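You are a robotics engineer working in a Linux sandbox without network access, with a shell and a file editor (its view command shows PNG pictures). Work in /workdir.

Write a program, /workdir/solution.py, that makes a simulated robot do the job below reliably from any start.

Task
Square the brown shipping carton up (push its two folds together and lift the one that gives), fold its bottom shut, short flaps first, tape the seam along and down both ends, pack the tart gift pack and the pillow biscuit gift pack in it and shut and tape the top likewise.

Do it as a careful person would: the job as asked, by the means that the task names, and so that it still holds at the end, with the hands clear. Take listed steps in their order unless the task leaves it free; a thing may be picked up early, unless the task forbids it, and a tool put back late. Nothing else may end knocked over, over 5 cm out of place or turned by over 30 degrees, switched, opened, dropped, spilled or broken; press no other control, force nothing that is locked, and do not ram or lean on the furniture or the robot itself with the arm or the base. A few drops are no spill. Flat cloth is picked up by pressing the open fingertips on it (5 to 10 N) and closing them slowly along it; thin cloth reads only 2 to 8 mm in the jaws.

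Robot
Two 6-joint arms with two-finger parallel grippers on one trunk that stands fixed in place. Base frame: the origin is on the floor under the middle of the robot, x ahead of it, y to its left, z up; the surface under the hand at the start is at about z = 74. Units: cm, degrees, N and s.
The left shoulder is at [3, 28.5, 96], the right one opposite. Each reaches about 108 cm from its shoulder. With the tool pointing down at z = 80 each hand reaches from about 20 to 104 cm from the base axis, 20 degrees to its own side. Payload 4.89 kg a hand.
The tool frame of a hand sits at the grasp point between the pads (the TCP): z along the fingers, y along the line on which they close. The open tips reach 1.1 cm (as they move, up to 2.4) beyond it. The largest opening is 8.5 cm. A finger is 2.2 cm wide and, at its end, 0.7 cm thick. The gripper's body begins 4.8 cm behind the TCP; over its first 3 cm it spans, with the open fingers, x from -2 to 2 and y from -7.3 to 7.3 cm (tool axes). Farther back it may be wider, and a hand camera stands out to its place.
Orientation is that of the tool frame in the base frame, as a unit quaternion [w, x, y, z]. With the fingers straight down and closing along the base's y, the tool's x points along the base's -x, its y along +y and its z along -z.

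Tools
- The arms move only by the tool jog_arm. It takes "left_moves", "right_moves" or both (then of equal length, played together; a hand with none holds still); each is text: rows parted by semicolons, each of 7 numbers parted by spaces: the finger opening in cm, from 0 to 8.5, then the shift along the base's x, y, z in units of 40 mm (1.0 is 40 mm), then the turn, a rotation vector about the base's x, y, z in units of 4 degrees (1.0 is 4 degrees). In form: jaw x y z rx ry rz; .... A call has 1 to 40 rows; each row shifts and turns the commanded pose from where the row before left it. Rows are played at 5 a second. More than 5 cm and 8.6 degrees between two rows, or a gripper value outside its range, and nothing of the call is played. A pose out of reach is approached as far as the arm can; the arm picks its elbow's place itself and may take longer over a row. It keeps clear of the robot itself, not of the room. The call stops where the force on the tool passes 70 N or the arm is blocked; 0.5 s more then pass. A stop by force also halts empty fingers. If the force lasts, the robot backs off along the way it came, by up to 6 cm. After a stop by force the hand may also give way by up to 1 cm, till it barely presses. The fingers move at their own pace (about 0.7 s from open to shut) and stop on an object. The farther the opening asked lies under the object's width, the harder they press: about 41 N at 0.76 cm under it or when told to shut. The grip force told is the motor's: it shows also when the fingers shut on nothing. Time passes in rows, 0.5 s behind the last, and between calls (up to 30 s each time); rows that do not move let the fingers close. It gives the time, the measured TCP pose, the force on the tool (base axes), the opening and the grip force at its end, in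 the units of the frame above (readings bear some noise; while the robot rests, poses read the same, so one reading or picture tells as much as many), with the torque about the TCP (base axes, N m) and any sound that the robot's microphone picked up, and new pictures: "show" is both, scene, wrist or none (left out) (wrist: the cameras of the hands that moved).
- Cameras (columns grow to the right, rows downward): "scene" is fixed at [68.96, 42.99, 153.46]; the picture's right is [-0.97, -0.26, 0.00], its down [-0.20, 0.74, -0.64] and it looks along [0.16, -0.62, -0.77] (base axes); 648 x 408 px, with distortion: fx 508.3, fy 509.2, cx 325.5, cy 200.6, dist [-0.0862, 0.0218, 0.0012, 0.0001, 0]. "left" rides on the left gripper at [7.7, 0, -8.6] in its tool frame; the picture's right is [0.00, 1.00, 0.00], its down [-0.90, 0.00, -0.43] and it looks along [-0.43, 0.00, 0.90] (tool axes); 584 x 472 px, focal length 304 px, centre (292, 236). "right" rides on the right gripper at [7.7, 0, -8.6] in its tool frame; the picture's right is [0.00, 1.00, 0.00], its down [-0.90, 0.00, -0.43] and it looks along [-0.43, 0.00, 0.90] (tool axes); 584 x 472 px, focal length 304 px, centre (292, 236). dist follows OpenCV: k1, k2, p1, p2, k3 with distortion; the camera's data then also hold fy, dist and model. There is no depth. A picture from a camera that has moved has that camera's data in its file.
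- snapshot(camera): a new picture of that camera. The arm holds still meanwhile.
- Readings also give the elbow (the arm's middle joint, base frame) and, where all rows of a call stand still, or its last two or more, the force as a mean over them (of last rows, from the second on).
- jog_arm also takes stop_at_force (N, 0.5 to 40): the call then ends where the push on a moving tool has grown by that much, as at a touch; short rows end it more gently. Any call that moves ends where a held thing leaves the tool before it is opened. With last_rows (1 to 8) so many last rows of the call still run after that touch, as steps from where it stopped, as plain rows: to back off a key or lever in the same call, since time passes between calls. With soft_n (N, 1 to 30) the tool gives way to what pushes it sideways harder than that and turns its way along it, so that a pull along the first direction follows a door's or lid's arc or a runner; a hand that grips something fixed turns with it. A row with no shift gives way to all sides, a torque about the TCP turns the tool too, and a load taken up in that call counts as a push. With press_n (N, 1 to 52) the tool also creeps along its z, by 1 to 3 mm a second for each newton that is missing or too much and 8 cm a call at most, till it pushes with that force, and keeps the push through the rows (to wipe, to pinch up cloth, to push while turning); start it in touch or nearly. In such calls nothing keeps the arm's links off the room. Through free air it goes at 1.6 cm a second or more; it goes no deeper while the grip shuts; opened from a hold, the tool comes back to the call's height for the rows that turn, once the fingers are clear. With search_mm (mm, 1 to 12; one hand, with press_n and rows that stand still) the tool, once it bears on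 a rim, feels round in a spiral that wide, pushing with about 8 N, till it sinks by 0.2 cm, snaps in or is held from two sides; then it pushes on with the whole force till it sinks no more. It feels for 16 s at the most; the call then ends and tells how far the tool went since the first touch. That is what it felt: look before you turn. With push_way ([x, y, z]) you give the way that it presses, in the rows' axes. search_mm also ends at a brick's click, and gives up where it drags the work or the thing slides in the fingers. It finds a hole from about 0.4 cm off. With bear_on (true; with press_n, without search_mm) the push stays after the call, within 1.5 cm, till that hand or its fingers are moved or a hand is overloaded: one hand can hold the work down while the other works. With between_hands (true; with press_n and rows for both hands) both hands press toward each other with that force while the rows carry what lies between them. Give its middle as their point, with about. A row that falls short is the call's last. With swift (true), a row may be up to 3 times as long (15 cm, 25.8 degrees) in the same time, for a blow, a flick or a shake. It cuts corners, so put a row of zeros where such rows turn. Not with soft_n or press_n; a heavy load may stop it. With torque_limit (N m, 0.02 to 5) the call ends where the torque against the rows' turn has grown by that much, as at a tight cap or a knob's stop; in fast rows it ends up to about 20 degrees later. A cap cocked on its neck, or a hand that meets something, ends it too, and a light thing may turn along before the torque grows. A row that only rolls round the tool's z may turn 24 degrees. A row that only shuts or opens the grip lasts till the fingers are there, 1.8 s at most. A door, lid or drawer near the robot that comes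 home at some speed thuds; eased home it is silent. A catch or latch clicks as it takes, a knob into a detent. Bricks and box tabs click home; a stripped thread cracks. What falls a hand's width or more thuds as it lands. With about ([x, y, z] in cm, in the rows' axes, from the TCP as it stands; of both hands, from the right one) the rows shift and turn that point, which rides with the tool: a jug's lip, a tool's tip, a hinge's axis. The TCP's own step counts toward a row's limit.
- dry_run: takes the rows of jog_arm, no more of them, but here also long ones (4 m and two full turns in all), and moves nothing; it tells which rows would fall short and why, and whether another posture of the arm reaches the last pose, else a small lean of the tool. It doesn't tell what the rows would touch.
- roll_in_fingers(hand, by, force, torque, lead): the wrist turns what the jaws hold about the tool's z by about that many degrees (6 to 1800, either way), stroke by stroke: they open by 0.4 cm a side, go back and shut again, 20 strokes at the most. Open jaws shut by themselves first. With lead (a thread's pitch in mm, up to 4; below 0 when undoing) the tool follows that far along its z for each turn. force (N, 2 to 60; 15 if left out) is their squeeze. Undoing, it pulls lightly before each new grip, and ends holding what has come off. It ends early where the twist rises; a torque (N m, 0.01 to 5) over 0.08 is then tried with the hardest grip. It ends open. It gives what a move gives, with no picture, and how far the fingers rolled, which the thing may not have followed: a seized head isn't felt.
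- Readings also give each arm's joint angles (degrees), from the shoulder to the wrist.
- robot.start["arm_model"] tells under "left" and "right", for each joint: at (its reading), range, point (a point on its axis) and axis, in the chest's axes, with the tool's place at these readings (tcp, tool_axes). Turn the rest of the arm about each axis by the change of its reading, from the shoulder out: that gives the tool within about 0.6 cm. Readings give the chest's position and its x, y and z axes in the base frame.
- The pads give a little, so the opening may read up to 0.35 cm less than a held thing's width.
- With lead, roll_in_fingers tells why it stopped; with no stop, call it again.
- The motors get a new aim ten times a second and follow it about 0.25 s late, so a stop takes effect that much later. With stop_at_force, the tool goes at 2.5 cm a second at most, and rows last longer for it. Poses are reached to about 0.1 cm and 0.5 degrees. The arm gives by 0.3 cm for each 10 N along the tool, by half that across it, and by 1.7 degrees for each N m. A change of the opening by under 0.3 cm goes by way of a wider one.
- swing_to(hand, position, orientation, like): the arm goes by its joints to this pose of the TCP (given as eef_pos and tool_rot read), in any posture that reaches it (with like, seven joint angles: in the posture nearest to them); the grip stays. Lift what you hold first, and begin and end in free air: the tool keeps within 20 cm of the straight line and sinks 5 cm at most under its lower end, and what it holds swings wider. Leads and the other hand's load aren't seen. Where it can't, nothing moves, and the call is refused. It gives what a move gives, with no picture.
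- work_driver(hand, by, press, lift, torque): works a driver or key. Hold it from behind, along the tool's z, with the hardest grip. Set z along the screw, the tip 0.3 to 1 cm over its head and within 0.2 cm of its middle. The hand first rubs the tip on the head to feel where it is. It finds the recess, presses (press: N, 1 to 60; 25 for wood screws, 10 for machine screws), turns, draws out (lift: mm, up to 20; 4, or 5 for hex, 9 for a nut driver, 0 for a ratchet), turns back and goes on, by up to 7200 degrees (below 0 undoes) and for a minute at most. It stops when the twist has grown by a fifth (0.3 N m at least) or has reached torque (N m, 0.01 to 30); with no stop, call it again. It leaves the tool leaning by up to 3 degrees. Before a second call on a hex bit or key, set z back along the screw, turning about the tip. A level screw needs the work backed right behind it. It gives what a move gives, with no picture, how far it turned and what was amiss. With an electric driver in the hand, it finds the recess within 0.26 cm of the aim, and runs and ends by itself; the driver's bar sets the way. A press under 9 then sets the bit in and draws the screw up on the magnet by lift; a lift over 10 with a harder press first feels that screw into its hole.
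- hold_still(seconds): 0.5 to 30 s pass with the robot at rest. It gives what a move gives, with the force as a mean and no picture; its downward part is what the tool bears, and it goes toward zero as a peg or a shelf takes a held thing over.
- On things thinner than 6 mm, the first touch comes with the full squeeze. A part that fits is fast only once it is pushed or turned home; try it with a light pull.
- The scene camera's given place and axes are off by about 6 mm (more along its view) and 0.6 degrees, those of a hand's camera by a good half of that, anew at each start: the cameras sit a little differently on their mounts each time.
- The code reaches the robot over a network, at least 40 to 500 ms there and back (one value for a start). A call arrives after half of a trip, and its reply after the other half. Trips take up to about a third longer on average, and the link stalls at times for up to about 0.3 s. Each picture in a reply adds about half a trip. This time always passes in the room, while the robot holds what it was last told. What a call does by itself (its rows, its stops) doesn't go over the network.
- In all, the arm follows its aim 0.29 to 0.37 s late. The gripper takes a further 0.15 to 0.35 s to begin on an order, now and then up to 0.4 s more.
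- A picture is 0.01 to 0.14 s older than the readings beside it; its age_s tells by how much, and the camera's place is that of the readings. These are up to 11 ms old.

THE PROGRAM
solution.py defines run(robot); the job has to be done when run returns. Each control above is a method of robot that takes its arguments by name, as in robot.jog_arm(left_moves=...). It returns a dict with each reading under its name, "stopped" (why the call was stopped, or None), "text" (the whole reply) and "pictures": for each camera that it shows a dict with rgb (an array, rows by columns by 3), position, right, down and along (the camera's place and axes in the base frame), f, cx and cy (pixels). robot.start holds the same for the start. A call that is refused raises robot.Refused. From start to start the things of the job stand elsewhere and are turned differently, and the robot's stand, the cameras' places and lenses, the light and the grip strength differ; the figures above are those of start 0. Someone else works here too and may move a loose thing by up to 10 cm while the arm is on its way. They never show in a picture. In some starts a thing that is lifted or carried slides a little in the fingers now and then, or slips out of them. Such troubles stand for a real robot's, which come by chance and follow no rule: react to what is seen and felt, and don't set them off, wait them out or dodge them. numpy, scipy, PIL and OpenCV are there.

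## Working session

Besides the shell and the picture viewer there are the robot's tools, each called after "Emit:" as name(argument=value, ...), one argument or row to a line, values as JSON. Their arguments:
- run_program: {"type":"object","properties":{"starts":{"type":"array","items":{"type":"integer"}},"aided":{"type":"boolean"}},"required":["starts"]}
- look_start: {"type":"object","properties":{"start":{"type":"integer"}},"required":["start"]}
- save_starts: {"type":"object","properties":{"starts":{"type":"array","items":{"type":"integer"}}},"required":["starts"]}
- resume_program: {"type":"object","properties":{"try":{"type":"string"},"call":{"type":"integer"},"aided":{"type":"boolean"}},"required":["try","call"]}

Start 0 reads:
t: 0.0
left_eef_pos: [59.13, 16.56, 100.04]
left_tool_rot: [0.0, 0.0, 1.0, 0.0]
left_wrist_force: [0.3, -0.5, -0.7]
left_torque: [0.01, -0.02, 0.0]
left_gripper_width: 8.5
left_grip_force: 0.1
left_joint angles: [12.4, 14.1, 0.0, 95.2, 109.3, 90.0, 12.4]
left_elbow: [16.19, 39.13, 137.14]
right_eef_pos: [62.9, -35.23, 105.65]
right_tool_rot: [0.0, 0.0, 1.0, 0.0]
right_wrist_force: [0.3, -0.8, 0.0]
right_torque: [0.02, 0.03, 0.01]
right_gripper_width: 8.51
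right_grip_force: 0.1
right_joint angles: [-6.7, 9.9, 0.0, 91.8, 101.8, 90.0, -6.7]
right_elbow: [13.61, -42.13, 138.02]
chest position: [0.01, 0.01, 96.0]
chest axes: [[1.0, -0.0002, 0.0], [0.0002, 1.0, 0.0], [0.0, 0.0, 1.0]]
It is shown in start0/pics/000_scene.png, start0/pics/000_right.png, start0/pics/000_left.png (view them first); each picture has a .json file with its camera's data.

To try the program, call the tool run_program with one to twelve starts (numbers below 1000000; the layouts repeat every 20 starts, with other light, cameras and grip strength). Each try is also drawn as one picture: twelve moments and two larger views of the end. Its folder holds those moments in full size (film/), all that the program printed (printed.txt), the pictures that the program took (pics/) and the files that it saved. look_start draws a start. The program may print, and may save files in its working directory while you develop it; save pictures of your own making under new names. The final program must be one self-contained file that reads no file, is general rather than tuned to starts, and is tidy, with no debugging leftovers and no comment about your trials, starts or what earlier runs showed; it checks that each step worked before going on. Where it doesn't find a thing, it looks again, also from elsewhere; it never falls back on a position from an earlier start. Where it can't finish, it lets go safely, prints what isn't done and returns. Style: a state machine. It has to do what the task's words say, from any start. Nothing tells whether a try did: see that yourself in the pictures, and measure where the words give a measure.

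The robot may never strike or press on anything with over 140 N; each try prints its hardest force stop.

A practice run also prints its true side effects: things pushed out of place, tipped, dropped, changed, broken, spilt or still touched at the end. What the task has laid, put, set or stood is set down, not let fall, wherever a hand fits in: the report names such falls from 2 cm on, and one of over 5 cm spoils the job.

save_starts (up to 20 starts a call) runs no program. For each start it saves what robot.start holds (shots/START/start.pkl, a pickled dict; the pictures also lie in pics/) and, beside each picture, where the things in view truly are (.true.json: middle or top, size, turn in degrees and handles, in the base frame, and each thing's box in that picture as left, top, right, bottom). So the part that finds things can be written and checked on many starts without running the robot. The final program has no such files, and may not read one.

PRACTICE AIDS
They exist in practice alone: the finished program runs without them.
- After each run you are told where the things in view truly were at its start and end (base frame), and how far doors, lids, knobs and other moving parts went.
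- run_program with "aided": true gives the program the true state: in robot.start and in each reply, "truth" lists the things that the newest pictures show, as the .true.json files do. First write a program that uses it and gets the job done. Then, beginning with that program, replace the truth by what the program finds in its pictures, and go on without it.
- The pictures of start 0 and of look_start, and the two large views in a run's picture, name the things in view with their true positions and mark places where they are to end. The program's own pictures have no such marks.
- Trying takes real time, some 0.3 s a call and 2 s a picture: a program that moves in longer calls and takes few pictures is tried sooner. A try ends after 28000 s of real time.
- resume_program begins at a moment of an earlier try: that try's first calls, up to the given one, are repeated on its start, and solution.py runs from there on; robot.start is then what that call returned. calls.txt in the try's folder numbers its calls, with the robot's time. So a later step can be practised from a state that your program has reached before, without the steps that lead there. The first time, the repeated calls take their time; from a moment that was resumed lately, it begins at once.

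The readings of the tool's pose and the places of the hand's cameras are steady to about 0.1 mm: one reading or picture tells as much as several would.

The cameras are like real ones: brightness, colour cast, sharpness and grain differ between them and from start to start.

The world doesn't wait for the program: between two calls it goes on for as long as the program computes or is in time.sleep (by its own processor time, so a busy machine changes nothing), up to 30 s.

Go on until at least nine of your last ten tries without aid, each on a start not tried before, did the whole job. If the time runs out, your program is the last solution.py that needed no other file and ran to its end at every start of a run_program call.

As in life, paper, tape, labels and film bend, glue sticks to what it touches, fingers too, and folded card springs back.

```bash
cd /workdir; ls -laR . | head -50; cat start0/pics/*.json; nproc; free -g; python3 -V
```

```text
.:
total 16
drwxr-xr-x  4 agent agent 4096 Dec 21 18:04 .
drwxr-xr-x 22 root  root  4096 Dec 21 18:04 ..
drwxr-xr-x  2 agent agent 4096 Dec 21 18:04 pics
drwxr-xr-x  3 agent agent 4096 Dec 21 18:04 start0

./pics:
total 8
drwxr-xr-x 2 agent agent 4096 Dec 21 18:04 .
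drwxr-xr-x 4 agent agent 4096 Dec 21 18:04 ..

./start0:
total 12
drwxr-xr-x 3 agent agent 4096 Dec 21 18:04 .
drwxr-xr-x 4 agent agent 4096 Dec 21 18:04 ..
drwxr-xr-x 2 agent agent 4096 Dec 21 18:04 pics

./start0/pics:
total 992
drwxr-xr-x 2 agent agent   4096 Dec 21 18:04 .
drwxr-xr-x 3 agent agent   4096 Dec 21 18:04 ..
-rw-r--r-- 1 agent agent    195 Jan  1  1970 000_left.json
-rw-r--r-- 1 agent agent 302558 Jan  1  1970 000_left.png
-rw-r--r-- 1 agent agent    194 Jan  1  1970 000_right.json
-rw-r--r-- 1 agent agent 333744 Jan  1  1970 000_right.png
-rw-r--r-- 1 agent agent    274 Jan  1  1970 000_scene.json
-rw-r--r-- 1 agent agent 355023 Jan  1  1970 000_scene.png
{"position": [51.42, 16.58, 108.63], "right": [0.0008, 1.0, -0.0006], "down": [0.9032, -0.0005, 0.4292], "along": [0.4292, -0.0009, -0.9032], "f": 304.1, "cx": 292.0, "cy": 236.0, "age_s": 0.035}{"position": [55.2, -35.18, 114.27], "right": [0.0007, 1.0, -0.0007], "down": [0.9031, -0.0003, 0.4294], "along": [0.4294, -0.001, -0.9031], "f": 304.1, "cx": 292.0, "cy": 236.0, "age_s": 0.035}{"position": [68.96, 42.99, 153.46], "right": [-0.9668, -0.2556, 0.0], "down": [-0.1969, 0.7446, -0.6378], "along": [0.163, -0.6166, -0.7702], "f": 508.3, "cx": 325.5, "cy": 200.6, "fy": 509.2, "dist": [-0.0862, 0.0218, 0.0012, 0.0001, 0], "model": "radial", "age_s": 0.062}2
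               total        used        free      shared  buff/cache   available
Mem:               3           0           3           0           0           3
Swap:              0           0           0
Python 3.13.15
```

View /workdir/start0/pics/000_scene.png

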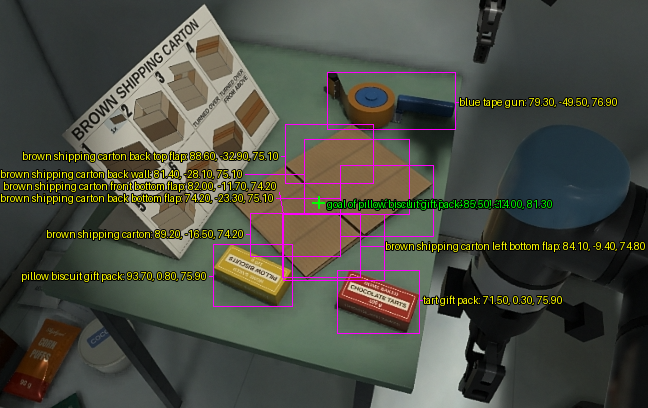

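View /workdir/start0/pics/000_left.png

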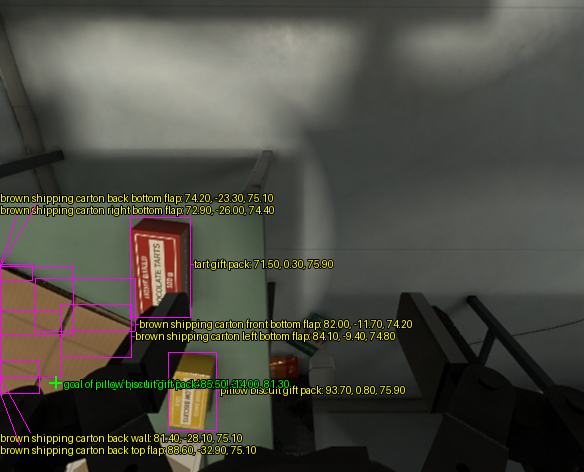

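View /workdir/start0/pics/000_right.png

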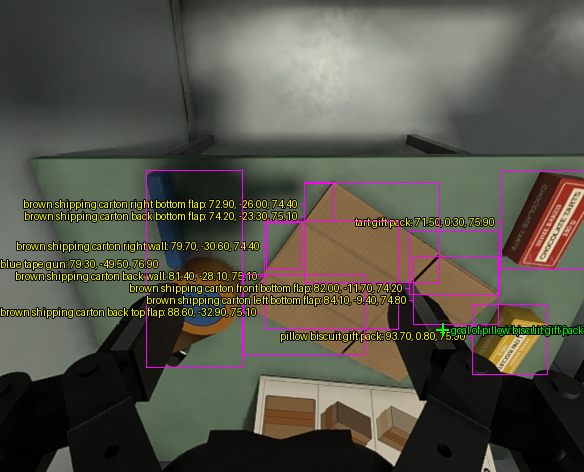

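Emit:
save_starts(
  starts=[0,1,2,3,4,5,6,7,8,9,10,11,12,13,14,15,16,17,18,19],
)

```text
shots/0: start.pkl, pics/000_scene.true.json, pics/000_right.true.json, pics/000_left.true.json
shots/1: start.pkl, pics/000_scene.true.json, pics/000_right.true.json, pics/000_left.true.json
shots/2: start.pkl, pics/000_scene.true.json, pics/000_right.true.json, pics/000_left.true.json
shots/3: start.pkl, pics/000_scene.true.json, pics/000_right.true.json, pics/000_left.true.json
shots/4: start.pkl, pics/000_scene.true.json, pics/000_right.true.json, pics/000_left.true.json
shots/5: start.pkl, pics/000_scene.true.json, pics/000_right.true.json, pics/000_left.true.json
shots/6: start.pkl, pics/000_scene.true.json, pics/000_right.true.json, pics/000_left.true.json
shots/7: start.pkl, pics/000_scene.true.json, pics/000_right.true.json, pics/000_left.true.json
shots/8: start.pkl, pics/000_scene.true.json, pics/000_right.true.json, pics/000_left.true.json
shots/9: start.pkl, pics/000_scene.true.json, pics/000_right.true.json, pics/000_left.true.json
shots/10: start.pkl, pics/000_scene.true.json, pics/000_right.true.json, pics/000_left.true.json
shots/11: start.pkl, pics/000_scene.true.json, pics/000_right.true.json, pics/000_left.true.json
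shots/12: start.pkl, pics/000_scene.true.json, pics/000_right.true.json, pics/000_left.true.json
shots/13: start.pkl, pics/000_scene.true.json, pics/000_right.true.json, pics/000_left.true.json
shots/14: start.pkl, pics/000_scene.true.json, pics/000_right.true.json, pics/000_left.true.json
shots/15: start.pkl, pics/000_scene.true.json, pics/000_right.true.json, pics/000_left.true.json
shots/16: start.pkl, pics/000_scene.true.json, pics/000_right.true.json, pics/000_left.true.json
shots/17: start.pkl, pics/000_scene.true.json, pics/000_right.true.json, pics/000_left.true.json
shots/18: start.pkl, pics/000_scene.true.json, pics/000_right.true.json, pics/000_left.true.json
shots/19: start.pkl, pics/000_scene.true.json, pics/000_right.true.json, pics/000_left.true.json
```

```bash
cd /workdir; ls -R shots/0; cat shots/0/pics/000_scene.true.json; echo; python3 -c "
import pickle,pprint
d=pickle.load(open('shots/0/start.pkl','rb'))
for k,v in d.items():
    if k=='pictures':
        for c,p in v.items(): print(c,{a:(b.shape if hasattr(b,'shape') else b) for a,b in p.items()})
    else: print(k, v)
"
```

```text
shots/0:
pics
start.pkl

shots/0/pics:
000_left.json
000_left.png
000_left.true.json
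000_right.json
000_right.png
000_right.true.json
000_scene.json
000_scene.png
000_scene.true.json
{"time_s": 0.0, "things": [{"name": "brown shipping carton", "centre": [89.2, -16.5, 74.2], "size": [20.0, 10.1, 0.4], "yaw": -124.0, "tilt": 0, "foot_top_z": [74.0, 74.3], "box": [250, 213, 340, 256]}, {"name": "tart gift pack", "centre": [71.5, 0.3, 75.9], "size": [12.5, 5.6, 3.8], "yaw": 172.0, "tilt": 0, "foot_top_z": [74.0, 77.8], "box": [337, 270, 419, 333]}, {"name": "brown shipping carton inside", "top": [85.5, -14.0, 81.3], "size": [18.8, 12.8], "yaw": -124.0}, {"name": "pillow biscuit gift pack", "centre": [93.7, 0.8, 75.9], "size": [12.5, 5.6, 3.8], "yaw": -11.0, "tilt": 0, "foot_top_z": [74.0, 77.8], "box": [213, 244, 292, 306]}, {"name": "brown shipping carton right bottom flap", "centre": [72.9, -26.0, 74.4], "handles": [[71.9, -22.6, 74.3]], "moves": "turns", "axis": [0.56, 0.83, -0.03], "pivot": [75.8, -28.0, 74.4], "now": -0.0, "shut_open": [90.0, 0.0]}, {"name": "brown shipping carton back bottom flap", "centre": [74.2, -23.3, 75.1], "handles": [[70.2, -24.5, 75.1]], "moves": "turns", "axis": [-0.56, -0.83, 0.0], "pivot": [77.2, -25.3, 75.1], "now": 0.0, "shut_open": [90.0, 0.0], "box": [340, 165, 433, 236]}, {"name": "brown shipping carton right wall", "centre": [79.7, -30.6, 74.4], "moves": "turns", "axis": [-0.83, 0.56, 0.0], "pivot": [83.6, -24.8, 74.3], "now": 2.0, "shut_open": [90.0, 0.0]}, {"name": "brown shipping carton back wall", "centre": [81.4, -28.1, 75.1], "moves": "turns", "axis": [-0.83, 0.56, 0.0], "pivot": [75.8, -36.4, 74.9], "now": 178.0, "shut_open": [90.0, 0.0], "box": [304, 139, 409, 214]}, {"name": "blue tape gun", "centre": [79.3, -49.5, 76.9], "size": [30.7, 12.5, 5.8], "yaw": 2.0, "tilt": 0, "foot_top_z": [74.0, 79.8], "handles":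 [[70.1, -51.6, 76.9]], "box": [327, 72, 455, 129]}, {"name": "brown shipping carton back top flap", "centre": [88.6, -32.9, 75.1], "handles": [[90.8, -34.5, 75.1]], "moves": "turns", "axis": [0.56, 0.83, 0.0], "pivot": [85.6, -30.9, 75.1], "now": 0.0, "shut_open": [90.0, 0.0], "box": [285, 124, 373, 183]}, {"name": "brown shipping carton front bottom flap", "centre": [82.0, -11.7, 74.2], "handles": [[81.6, -7.5, 74.2]], "moves": "turns", "axis": [0.56, 0.83, 0.0], "pivot": [85.0, -13.7, 74.2], "now": 0.0, "shut_open": [90.0, 0.0], "box": [283, 214, 384, 280]}, {"name": "brown shipping carton left bottom flap", "centre": [84.1, -9.4, 74.8], "handles": [[80.5, -9.7, 74.9]], "moves": "turns", "axis": [-0.56, -0.83, 0.03], "pivot": [87.0, -11.4, 74.8], "now": 0.0, "shut_open": [90.0, 0.0], "box": [282, 213, 360, 277]}]}
stopped None
text t: 0.0
left_eef_pos: [59.13, 16.56, 100.04]
left_tool_rot: [0.0, 0.0, 1.0, 0.0]
left_wrist_force: [0.3, -0.5, -0.7]
left_torque: [0.01, -0.02, 0.0]
left_gripper_width: 8.5
left_grip_force: 0.1
left_joint angles: [12.4, 14.1, 0.0, 95.2, 109.3, 90.0, 12.4]
left_elbow: [16.19, 39.13, 137.14]
right_eef_pos: [62.9, -35.23, 105.65]
right_tool_rot: [0.0, 0.0, 1.0, 0.0]
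right_wrist_force: [0.3, -0.8, 0.0]
right_torque: [0.02, 0.03, 0.01]
right_gripper_width: 8.51
right_grip_force: 0.1
right_joint angles: [-6.7, 9.9, 0.0, 91.8, 101.8, 90.0, -6.7]
right_elbow: [13.61, -42.13, 138.02]
chest position: [0.01, 0.01, 96.0]
chest axes: [[1.0, -0.0002, 0.0], [0.0002, 1.0, 0.0], [0.0, 0.0, 1.0]]
t 0.0
left_eef_pos [59.13, 16.56, 100.04]
left_tool_rot [0.0, 0.0, 1.0, 0.0]
left_wrist_force [0.3, -0.5, -0.7]
left_torque [0.01, -0.02, 0.0]
left_gripper_width 8.5
left_grip_force 0.1
left_joint angles [12.4, 14.1, 0.0, 95.2, 109.3, 90.0, 12.4]
left_elbow [16.19, 39.13, 137.14]
right_eef_pos [62.9, -35.23, 105.65]
right_tool_rot [0.0, 0.0, 1.0, 0.0]
right_wrist_force [0.3, -0.8, 0.0]
right_torque [0.02, 0.03, 0.01]
right_gripper_width 8.51
right_grip_force 0.1
right_joint angles [-6.7, 9.9, 0.0, 91.8, 101.8, 90.0, -6.7]
right_elbow [13.61, -42.13, 138.02]
chest position [0.01, 0.01, 96.0]
chest axes [[1.0, -0.0002, 0.0], [0.0002, 1.0, 0.0], [0.0, 0.0, 1.0]]
scene {'position': (3,), 'right': (3,), 'down': (3,), 'along': (3,), 'f': 508.3, 'cx': 325.5, 'cy': 200.6, 'fy': 509.2, 'dist': (5,), 'model': 'radial', 'age_s': 0.062, 'rgb': (408, 648, 3)}
right {'position': (3,), 'right': (3,), 'down': (3,), 'along': (3,), 'f': 304.1, 'cx': 292.0, 'cy': 236.0, 'age_s': 0.035, 'rgb': (472, 584, 3)}
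left {'position': (3,), 'right': (3,), 'down': (3,), 'along': (3,), 'f': 304.1, 'cx': 292.0, 'cy': 236.0, 'age_s': 0.035, 'rgb': (472, 584, 3)}
arm_model {'left': {'at': [12.4, 14.11, 0.0, 95.23, 109.34, 89.97, 12.39], 'range': [[-170.0, 170.0], [-95.0, 112.0], [0.0, 0.0], [2.0, 164.0], [-66.0, 273.0], [-170.0, 170.0], [-175.0, 175.0]], 'point': [[6.0, 42.0, 0.0], [3.04, 28.52, 0.0], [3.04, 28.52, 0.0], [15.97, 39.09, 41.22], [52.09, 31.15, 28.24], [49.37, 18.75, 28.24], [59.13, 16.59, 18.24]], 'axis': [[0.0, 0.0, -1.0], [0.2147, 0.9767, 0.0], [0.0, 0.0, 0.0], [0.2147, 0.9767, 0.0], [-0.2147, -0.9767, 0.0], [0.9767, -0.2147, 0.0], [0.0001, 0.0005, 1.0]], 'slides': [False, False, False, False, False, False, False], 'tcp': [59.13, 16.59, 4.03], 'tool_axes': [[-1.0, 0.0002, 0.0001], [0.0002, 1.0, -0.0005], [-0.0001, -0.0005, -1.0]]}, 'right': {'at': [-6.72, 9.94, 0.0, 91.83, 101.78, 90.01, -6.71], 'range': [[-170.0, 170.0], [-95.0, 112.0], [0.0, 0.0], [2.0, 164.0], [-66.0, 273.0], [-170.0, 170.0], [-175.0, 175.0]], 'point': [[6.0, -42.0, 0.0], [7.62, -28.3, 0.0], [7.62, -28.3, 0.0], [13.37, -42.16, 41.86], [51.48, -46.66, 33.86], [52.97, -34.04, 33.86], [62.9, -35.21, 23.86]], 'axis': [[0.0, 0.0, 1.0], [0.117, 0.9931, 0.0], [0.0, 0.0, 0.0], [0.117, 0.9931, 0.0], [-0.117, -0.9931, 0.0], [-0.9931, 0.117, -0.0001], [0.0001, -0.0002, -1.0]], 'slides': [False, False, False, False, False, False, False], 'tcp': [62.9, -35.22, 9.66], 'tool_axes': [[-1.0, 0.0002, -0.0001], [0.0002, 1.0, -0.0002], [0.0001, -0.0002, -1.0]]}}
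```

```bash
cd /workdir; mkdir -p v; python3 -c "
from PIL import Image
import glob
for k in range(2):
  W=Image.new('RGB',(648*3,408*4))
  for i in range(12):
    s=k*12+i
    if s>19: break
    im=Image.open(f'shots/{s}/pics/000_scene.png')
    W.paste(im,((i%3)*648,(i//3)*408))
  W.save(f'v/all{k}.png')
im=Image.open('shots/0/pics/000_scene.png'); im.resize((648*3,408*3),Image.LANCZOS).save('v/s0.png')
"; pip list 2>/dev/null
```

```text
(no output)
```

View /workdir/v/s0.png

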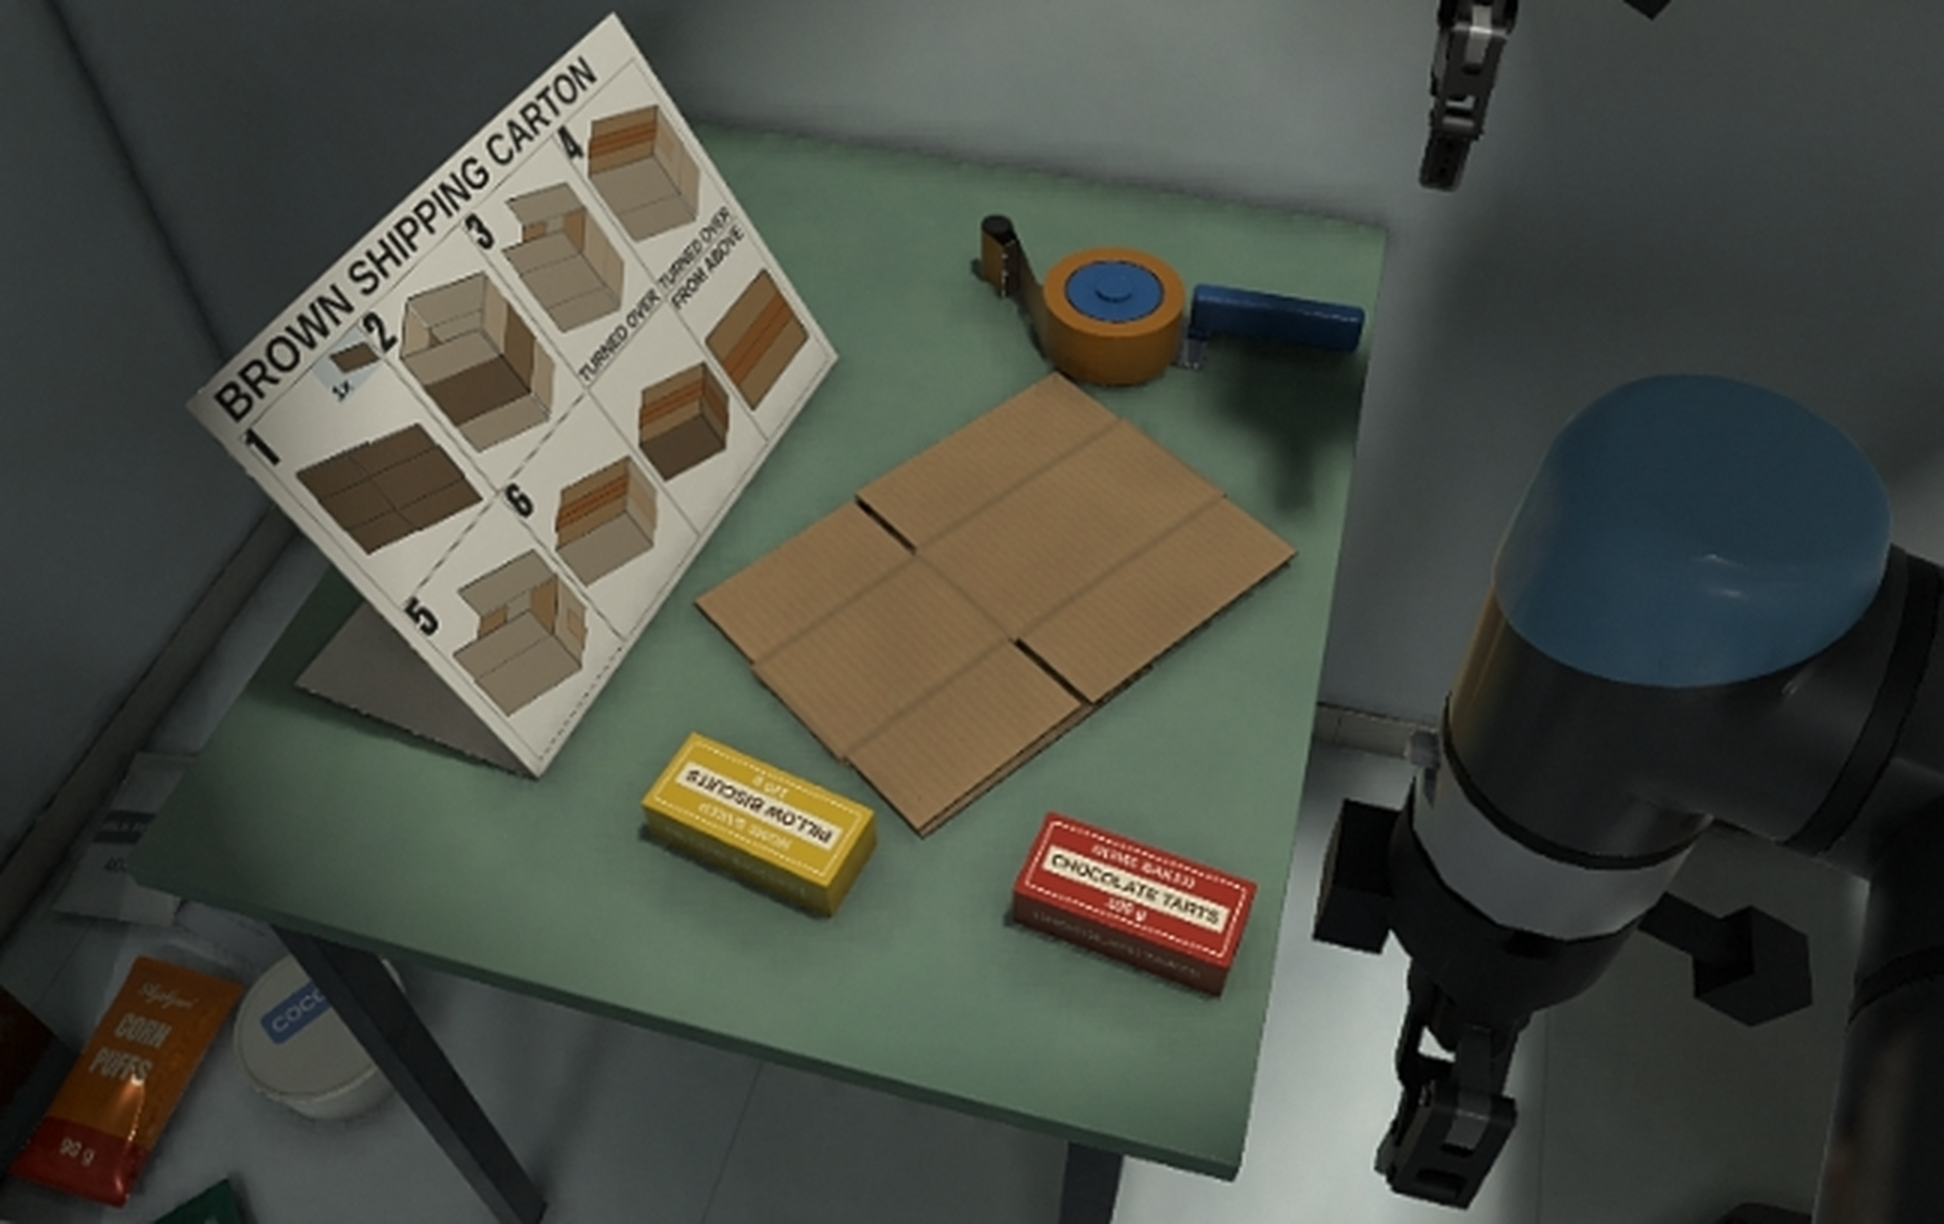

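View /workdir/v/all0.png

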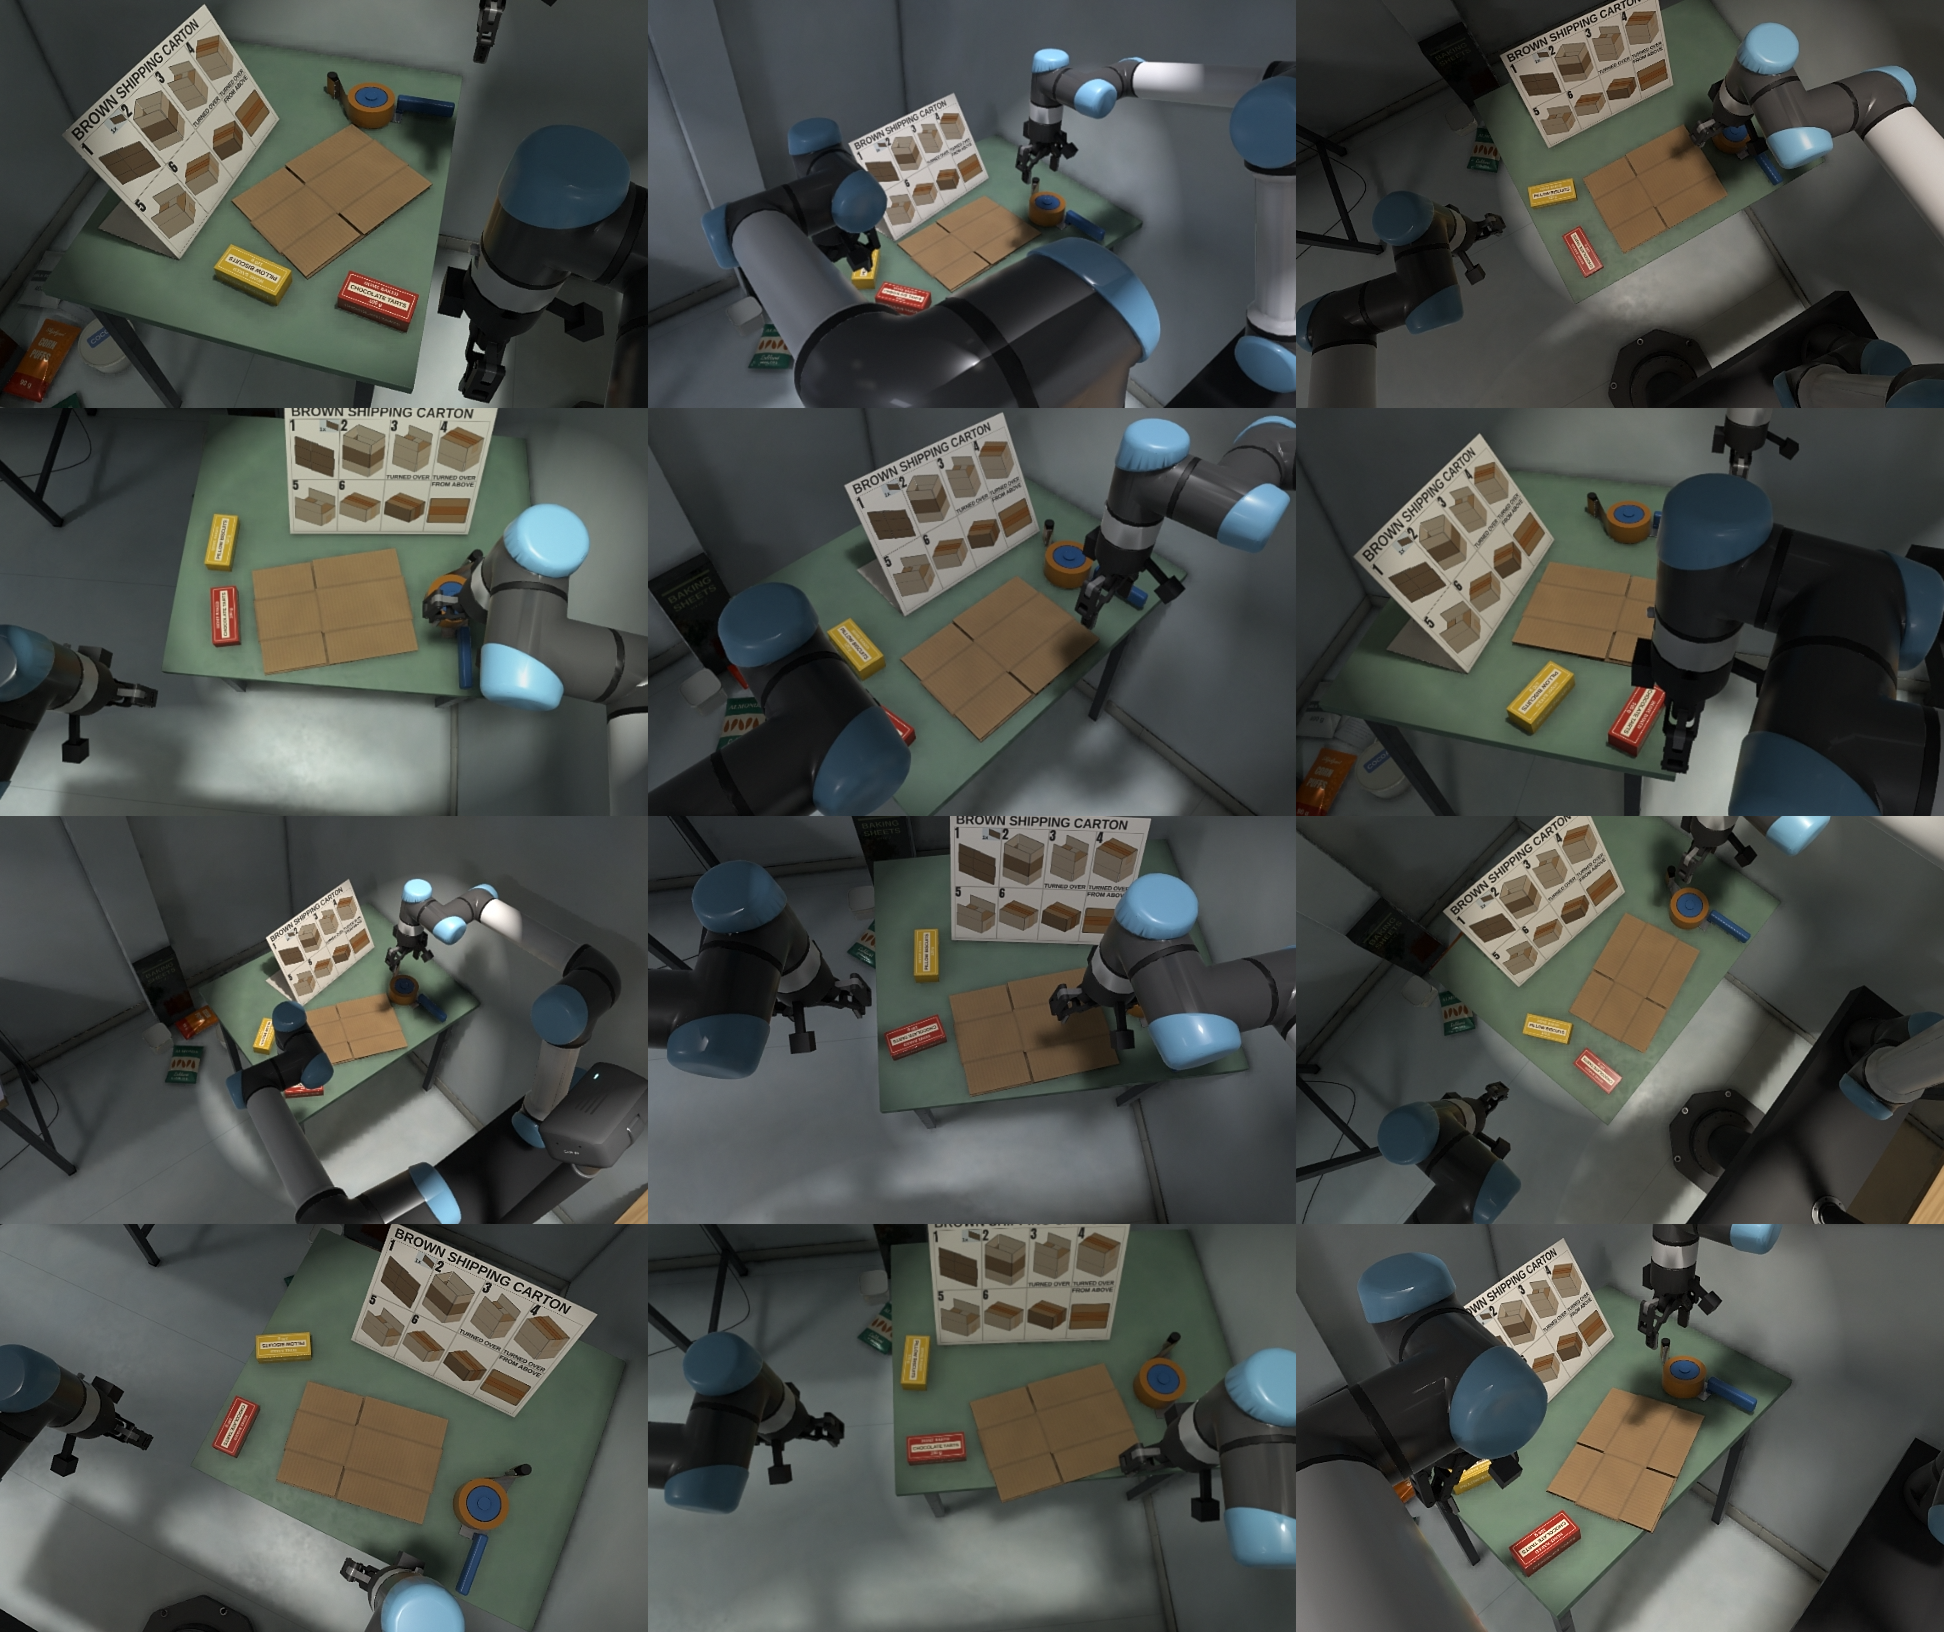

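View /workdir/v/all1.png

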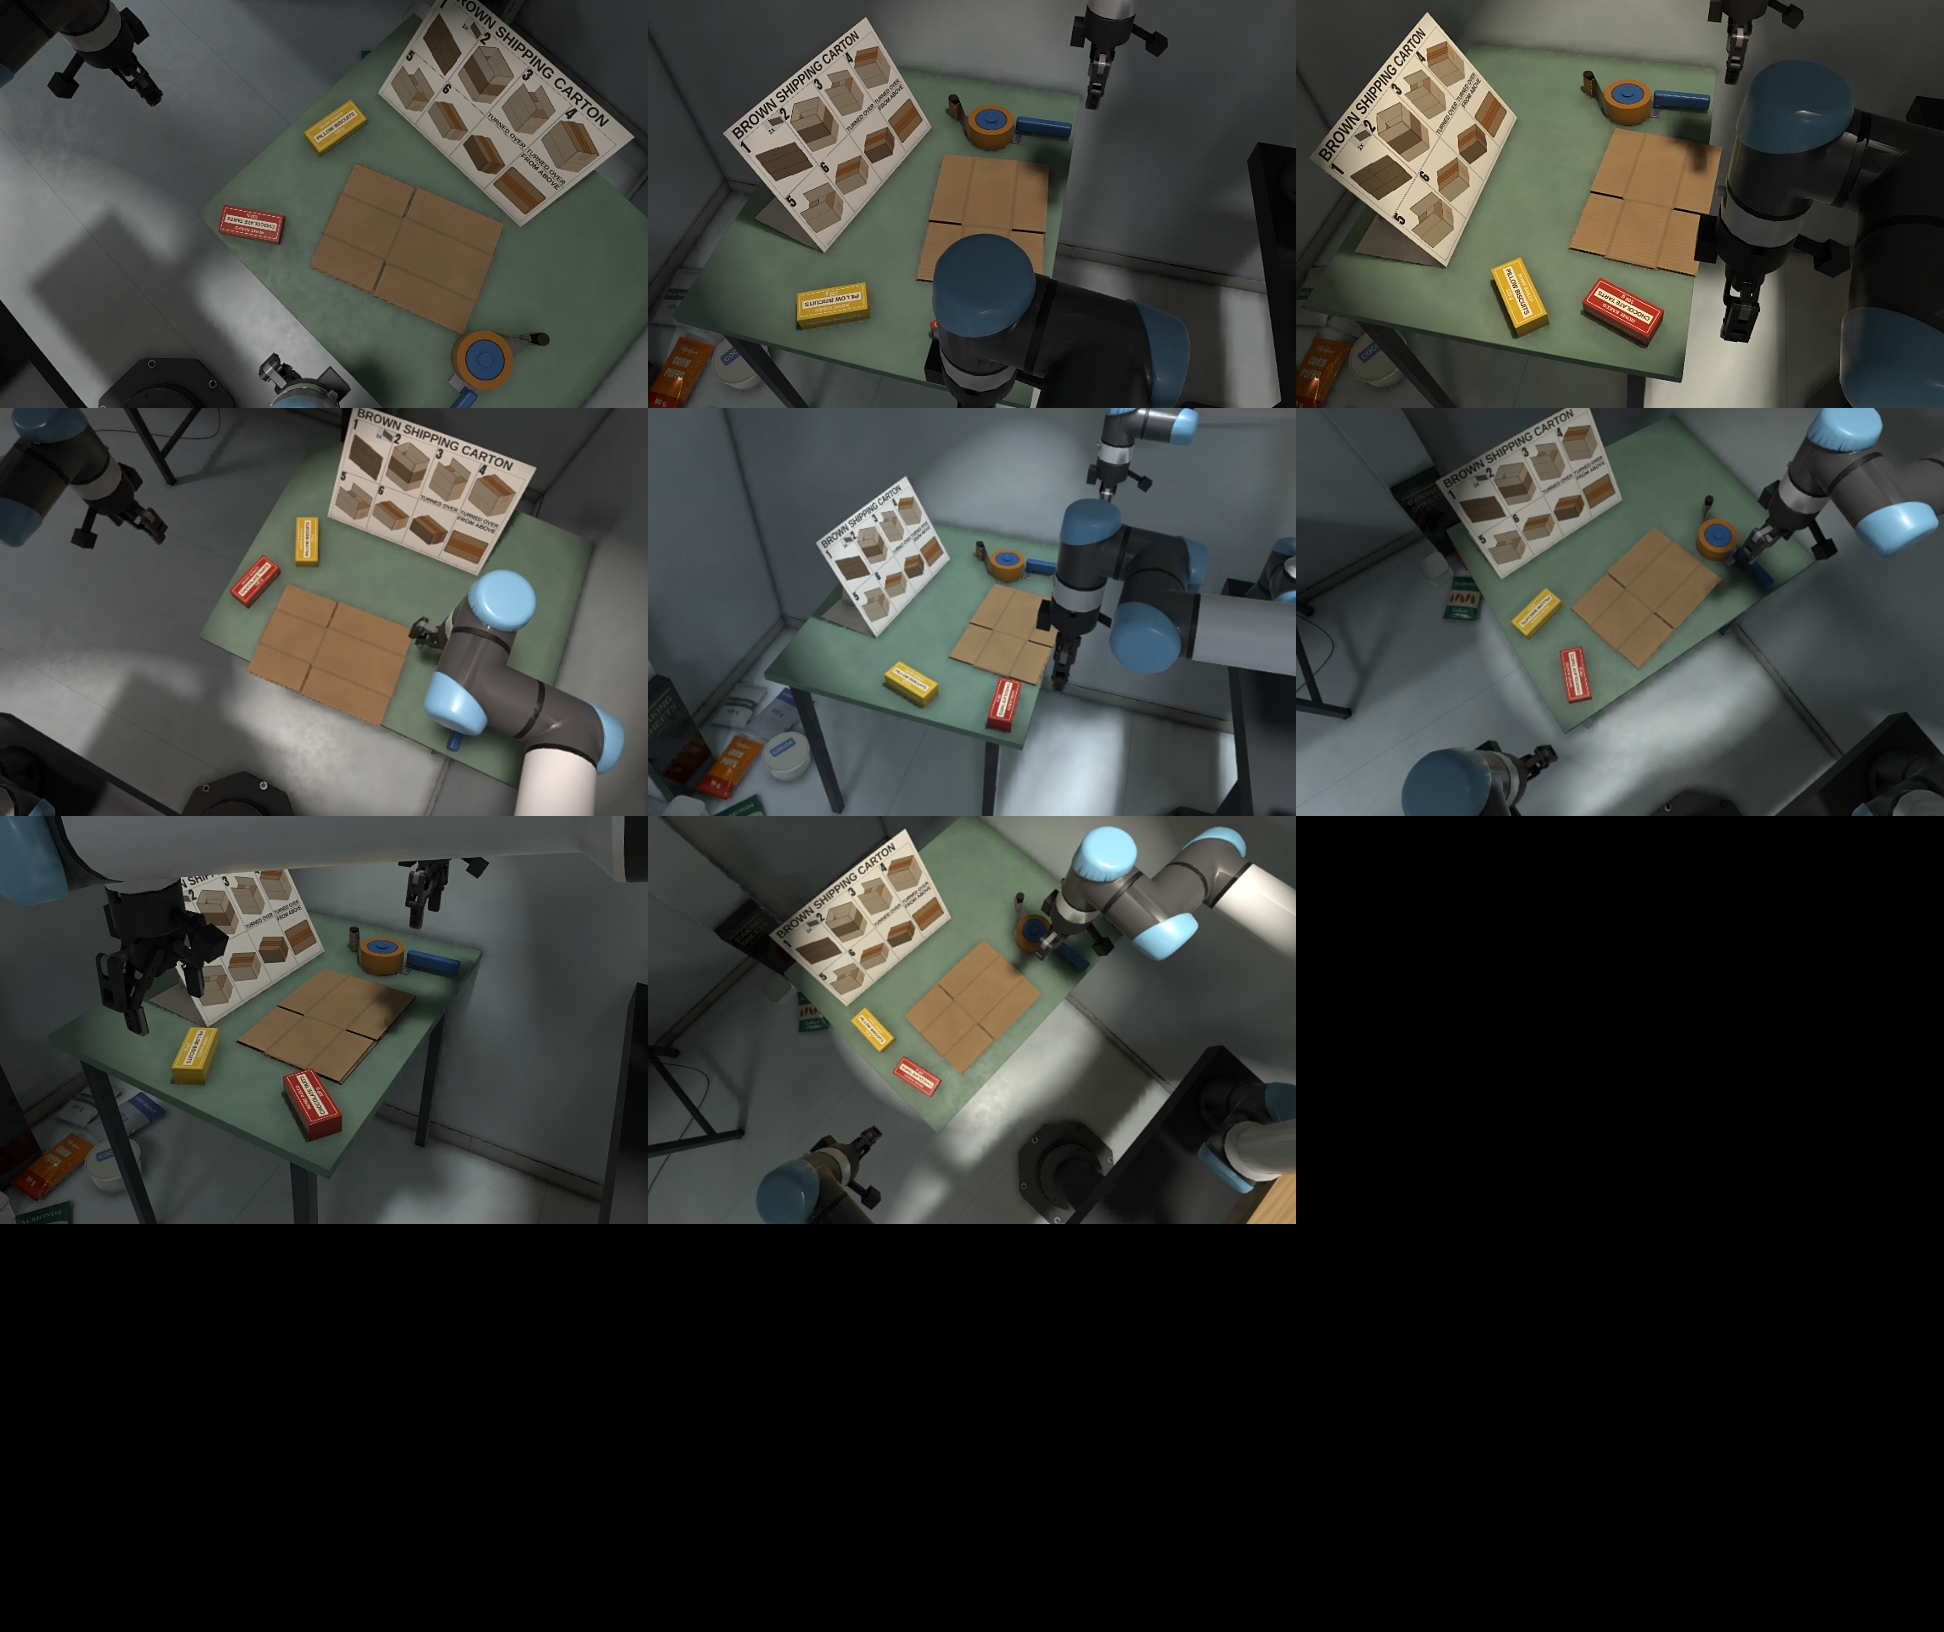

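```bash
cd /workdir; cat > tools_truth.py <<'E'
import json,pickle,numpy as np
for s in range(20):
    T={}
    for c in ('scene','left','right'):
        for t in json.load(open(f'shots/{s}/pics/000_{c}.true.json'))['things']: T[t['name']]=t
    d=pickle.load(open(f'shots/{s}/start.pkl','rb'))
    def f(n):
        t=T.get(n); 
        return None if not t else (t.get('centre',t.get('top')),t.get('yaw'))
    print(s,'C',f('brown shipping carton'),T['brown shipping carton']['size'],'G',f('blue tape gun'),'T',f('tart gift pack'),'P',f('pillow biscuit gift pack'),'cam',np.round(d['scene']['position']), 'L',d['left_eef_pos'],'R',d['right_eef_pos'])
names=set()
for s in range(20):
    for c in ('scene','left','right'):
        for t in json.load(open(f'shots/{s}/pics/000_{c}.true.json'))['things']: names.add(t['name'])
print(names)
E
python3 tools_truth.py; python3 -c "
import json
T={}
for c in ('scene','left','right'):
    for t in json.load(open(f'/workdir/shots/3/pics/000_{c}.true.json'))['things']: T[t['name']]=t
for t in T.values(): t.pop('box',0); print(t)
"; python3 -c "
import numpy, scipy, cv2, PIL; print(numpy.__version__, scipy.__version__, cv2.__version__, PIL.__version__)
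try:
    import mujoco; print('mujoco')
except Exception as e: print(e)
try:
    import matplotlib; print('mpl')
except Exception as e: print(e)
"
```

```text
{'name': 'brown shipping carton', 'centre': [78.1, -11.1, 74.2], 'size': [20.0, 10.1, 0.4], 'yaw': -76.0, 'tilt': 0, 'foot_top_z': [74.0, 74.3]}
{'name': 'tart gift pack', 'centre': [75.8, 5.2, 75.9], 'size': [12.5, 5.6, 3.8], 'yaw': 11.0, 'tilt': 0, 'foot_top_z': [74.0, 77.8]}
{'name': 'brown shipping carton inside', 'top': [73.8, -12.2, 81.3], 'size': [18.8, 12.8], 'yaw': -76.0}
{'name': 'pillow biscuit gift pack', 'centre': [93.3, 8.4, 75.9], 'size': [12.5, 5.6, 3.8], 'yaw': -1.0, 'tilt': 0, 'foot_top_z': [74.0, 77.8]}
{'name': 'blue tape gun', 'centre': [79.3, -44.5, 76.9], 'size': [30.7, 12.5, 5.8], 'yaw': 2.0, 'tilt': 0, 'foot_top_z': [74.0, 79.8], 'handles': [[70.1, -46.6, 76.9]]}
{'name': 'brown shipping carton back bottom flap', 'centre': [73.1, -26.8, 75.1], 'handles': [[71.2, -30.5, 75.1]], 'moves': 'turns', 'axis': [0.24, -0.97, 0.0], 'pivot': [76.5, -25.9, 75.1], 'now': 0.0, 'shut_open': [90.0, 0.0]}
{'name': 'brown shipping carton back wall', 'centre': [81.5, -24.7, 75.1], 'moves': 'turns', 'axis': [-0.97, -0.24, 0.0], 'pivot': [83.8, -34.4, 74.9], 'now': 178.0, 'shut_open': [90.0, 0.0]}
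{'name': 'brown shipping carton left bottom flap', 'centre': [69.4, -10.2, 74.8], 'handles': [[67.3, -13.0, 74.9]], 'moves': 'turns', 'axis': [0.24, -0.97, 0.03], 'pivot': [72.9, -9.3, 74.8], 'now': 0.0, 'shut_open': [90.0, 0.0]}
{'name': 'brown shipping carton back top flap', 'centre': [89.8, -22.7, 75.1], 'handles': [[92.5, -22.0, 75.1]], 'moves': 'turns', 'axis': [-0.24, 0.97, 0.0], 'pivot': [86.4, -23.5, 75.1], 'now': 0.0, 'shut_open': [90.0, 0.0]}
{'name': 'brown shipping carton front bottom flap', 'centre': [69.7, -13.2, 74.2], 'handles': [[66.3, -10.7, 74.2]], 'moves': 'turns', 'axis': [-0.24, 0.97, 0.0], 'pivot': [73.2, -12.3, 74.2], 'now': 0.0, 'shut_open': [90.0, 0.0]}
{'name': 'brown shipping carton left wall', 'centre': [77.4, -8.2, 74.8], 'moves': 'turns', 'axis': [-0.97, -0.24, 0.0], 'pivot': [79.1, -15.0, 74.9], 'now': 2.0, 'shut_open': [90.0, 0.0]}
2.3.5 1.16.1 4.12.0 12.3.0
mujoco
No module named 'matplotlib'Traceback (most recent call last):
  File "/workdir/tools_truth.py", line 10, in <module>
    print(s,'C',f('brown shipping carton'),T['brown shipping carton']['size'],'G',f('blue tape gun'),'T',f('tart gift pack'),'P',f('pillow biscuit gift pack'),'cam',np.round(d['scene']['position']), 'L',d['left_eef_pos'],'R',d['right_eef_pos'])
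                                                                                                                                                                              ~^^^^^^^^^
KeyError: 'scene'
```

```bash
cd /workdir; python3 -c "
from PIL import Image
im=Image.open('shots/3/pics/000_scene.png').crop((270,0,510,140)); im.resize((240*7,140*7),Image.LANCZOS).save('v/card.png')
im=Image.open('shots/12/pics/000_scene.png').crop((400,290,580,408)); a=im.resize((180*5,118*5),Image.LANCZOS)
im=Image.open('shots/9/pics/000_scene.png').crop((410,220,590,400)); b=im.resize((180*5,180*5),Image.LANCZOS)
W=Image.new('RGB',(1800,900)); W.paste(a,(0,0)); W.paste(b,(900,0)); W.save('v/gun.png')
"
```

```text
(no output)
```

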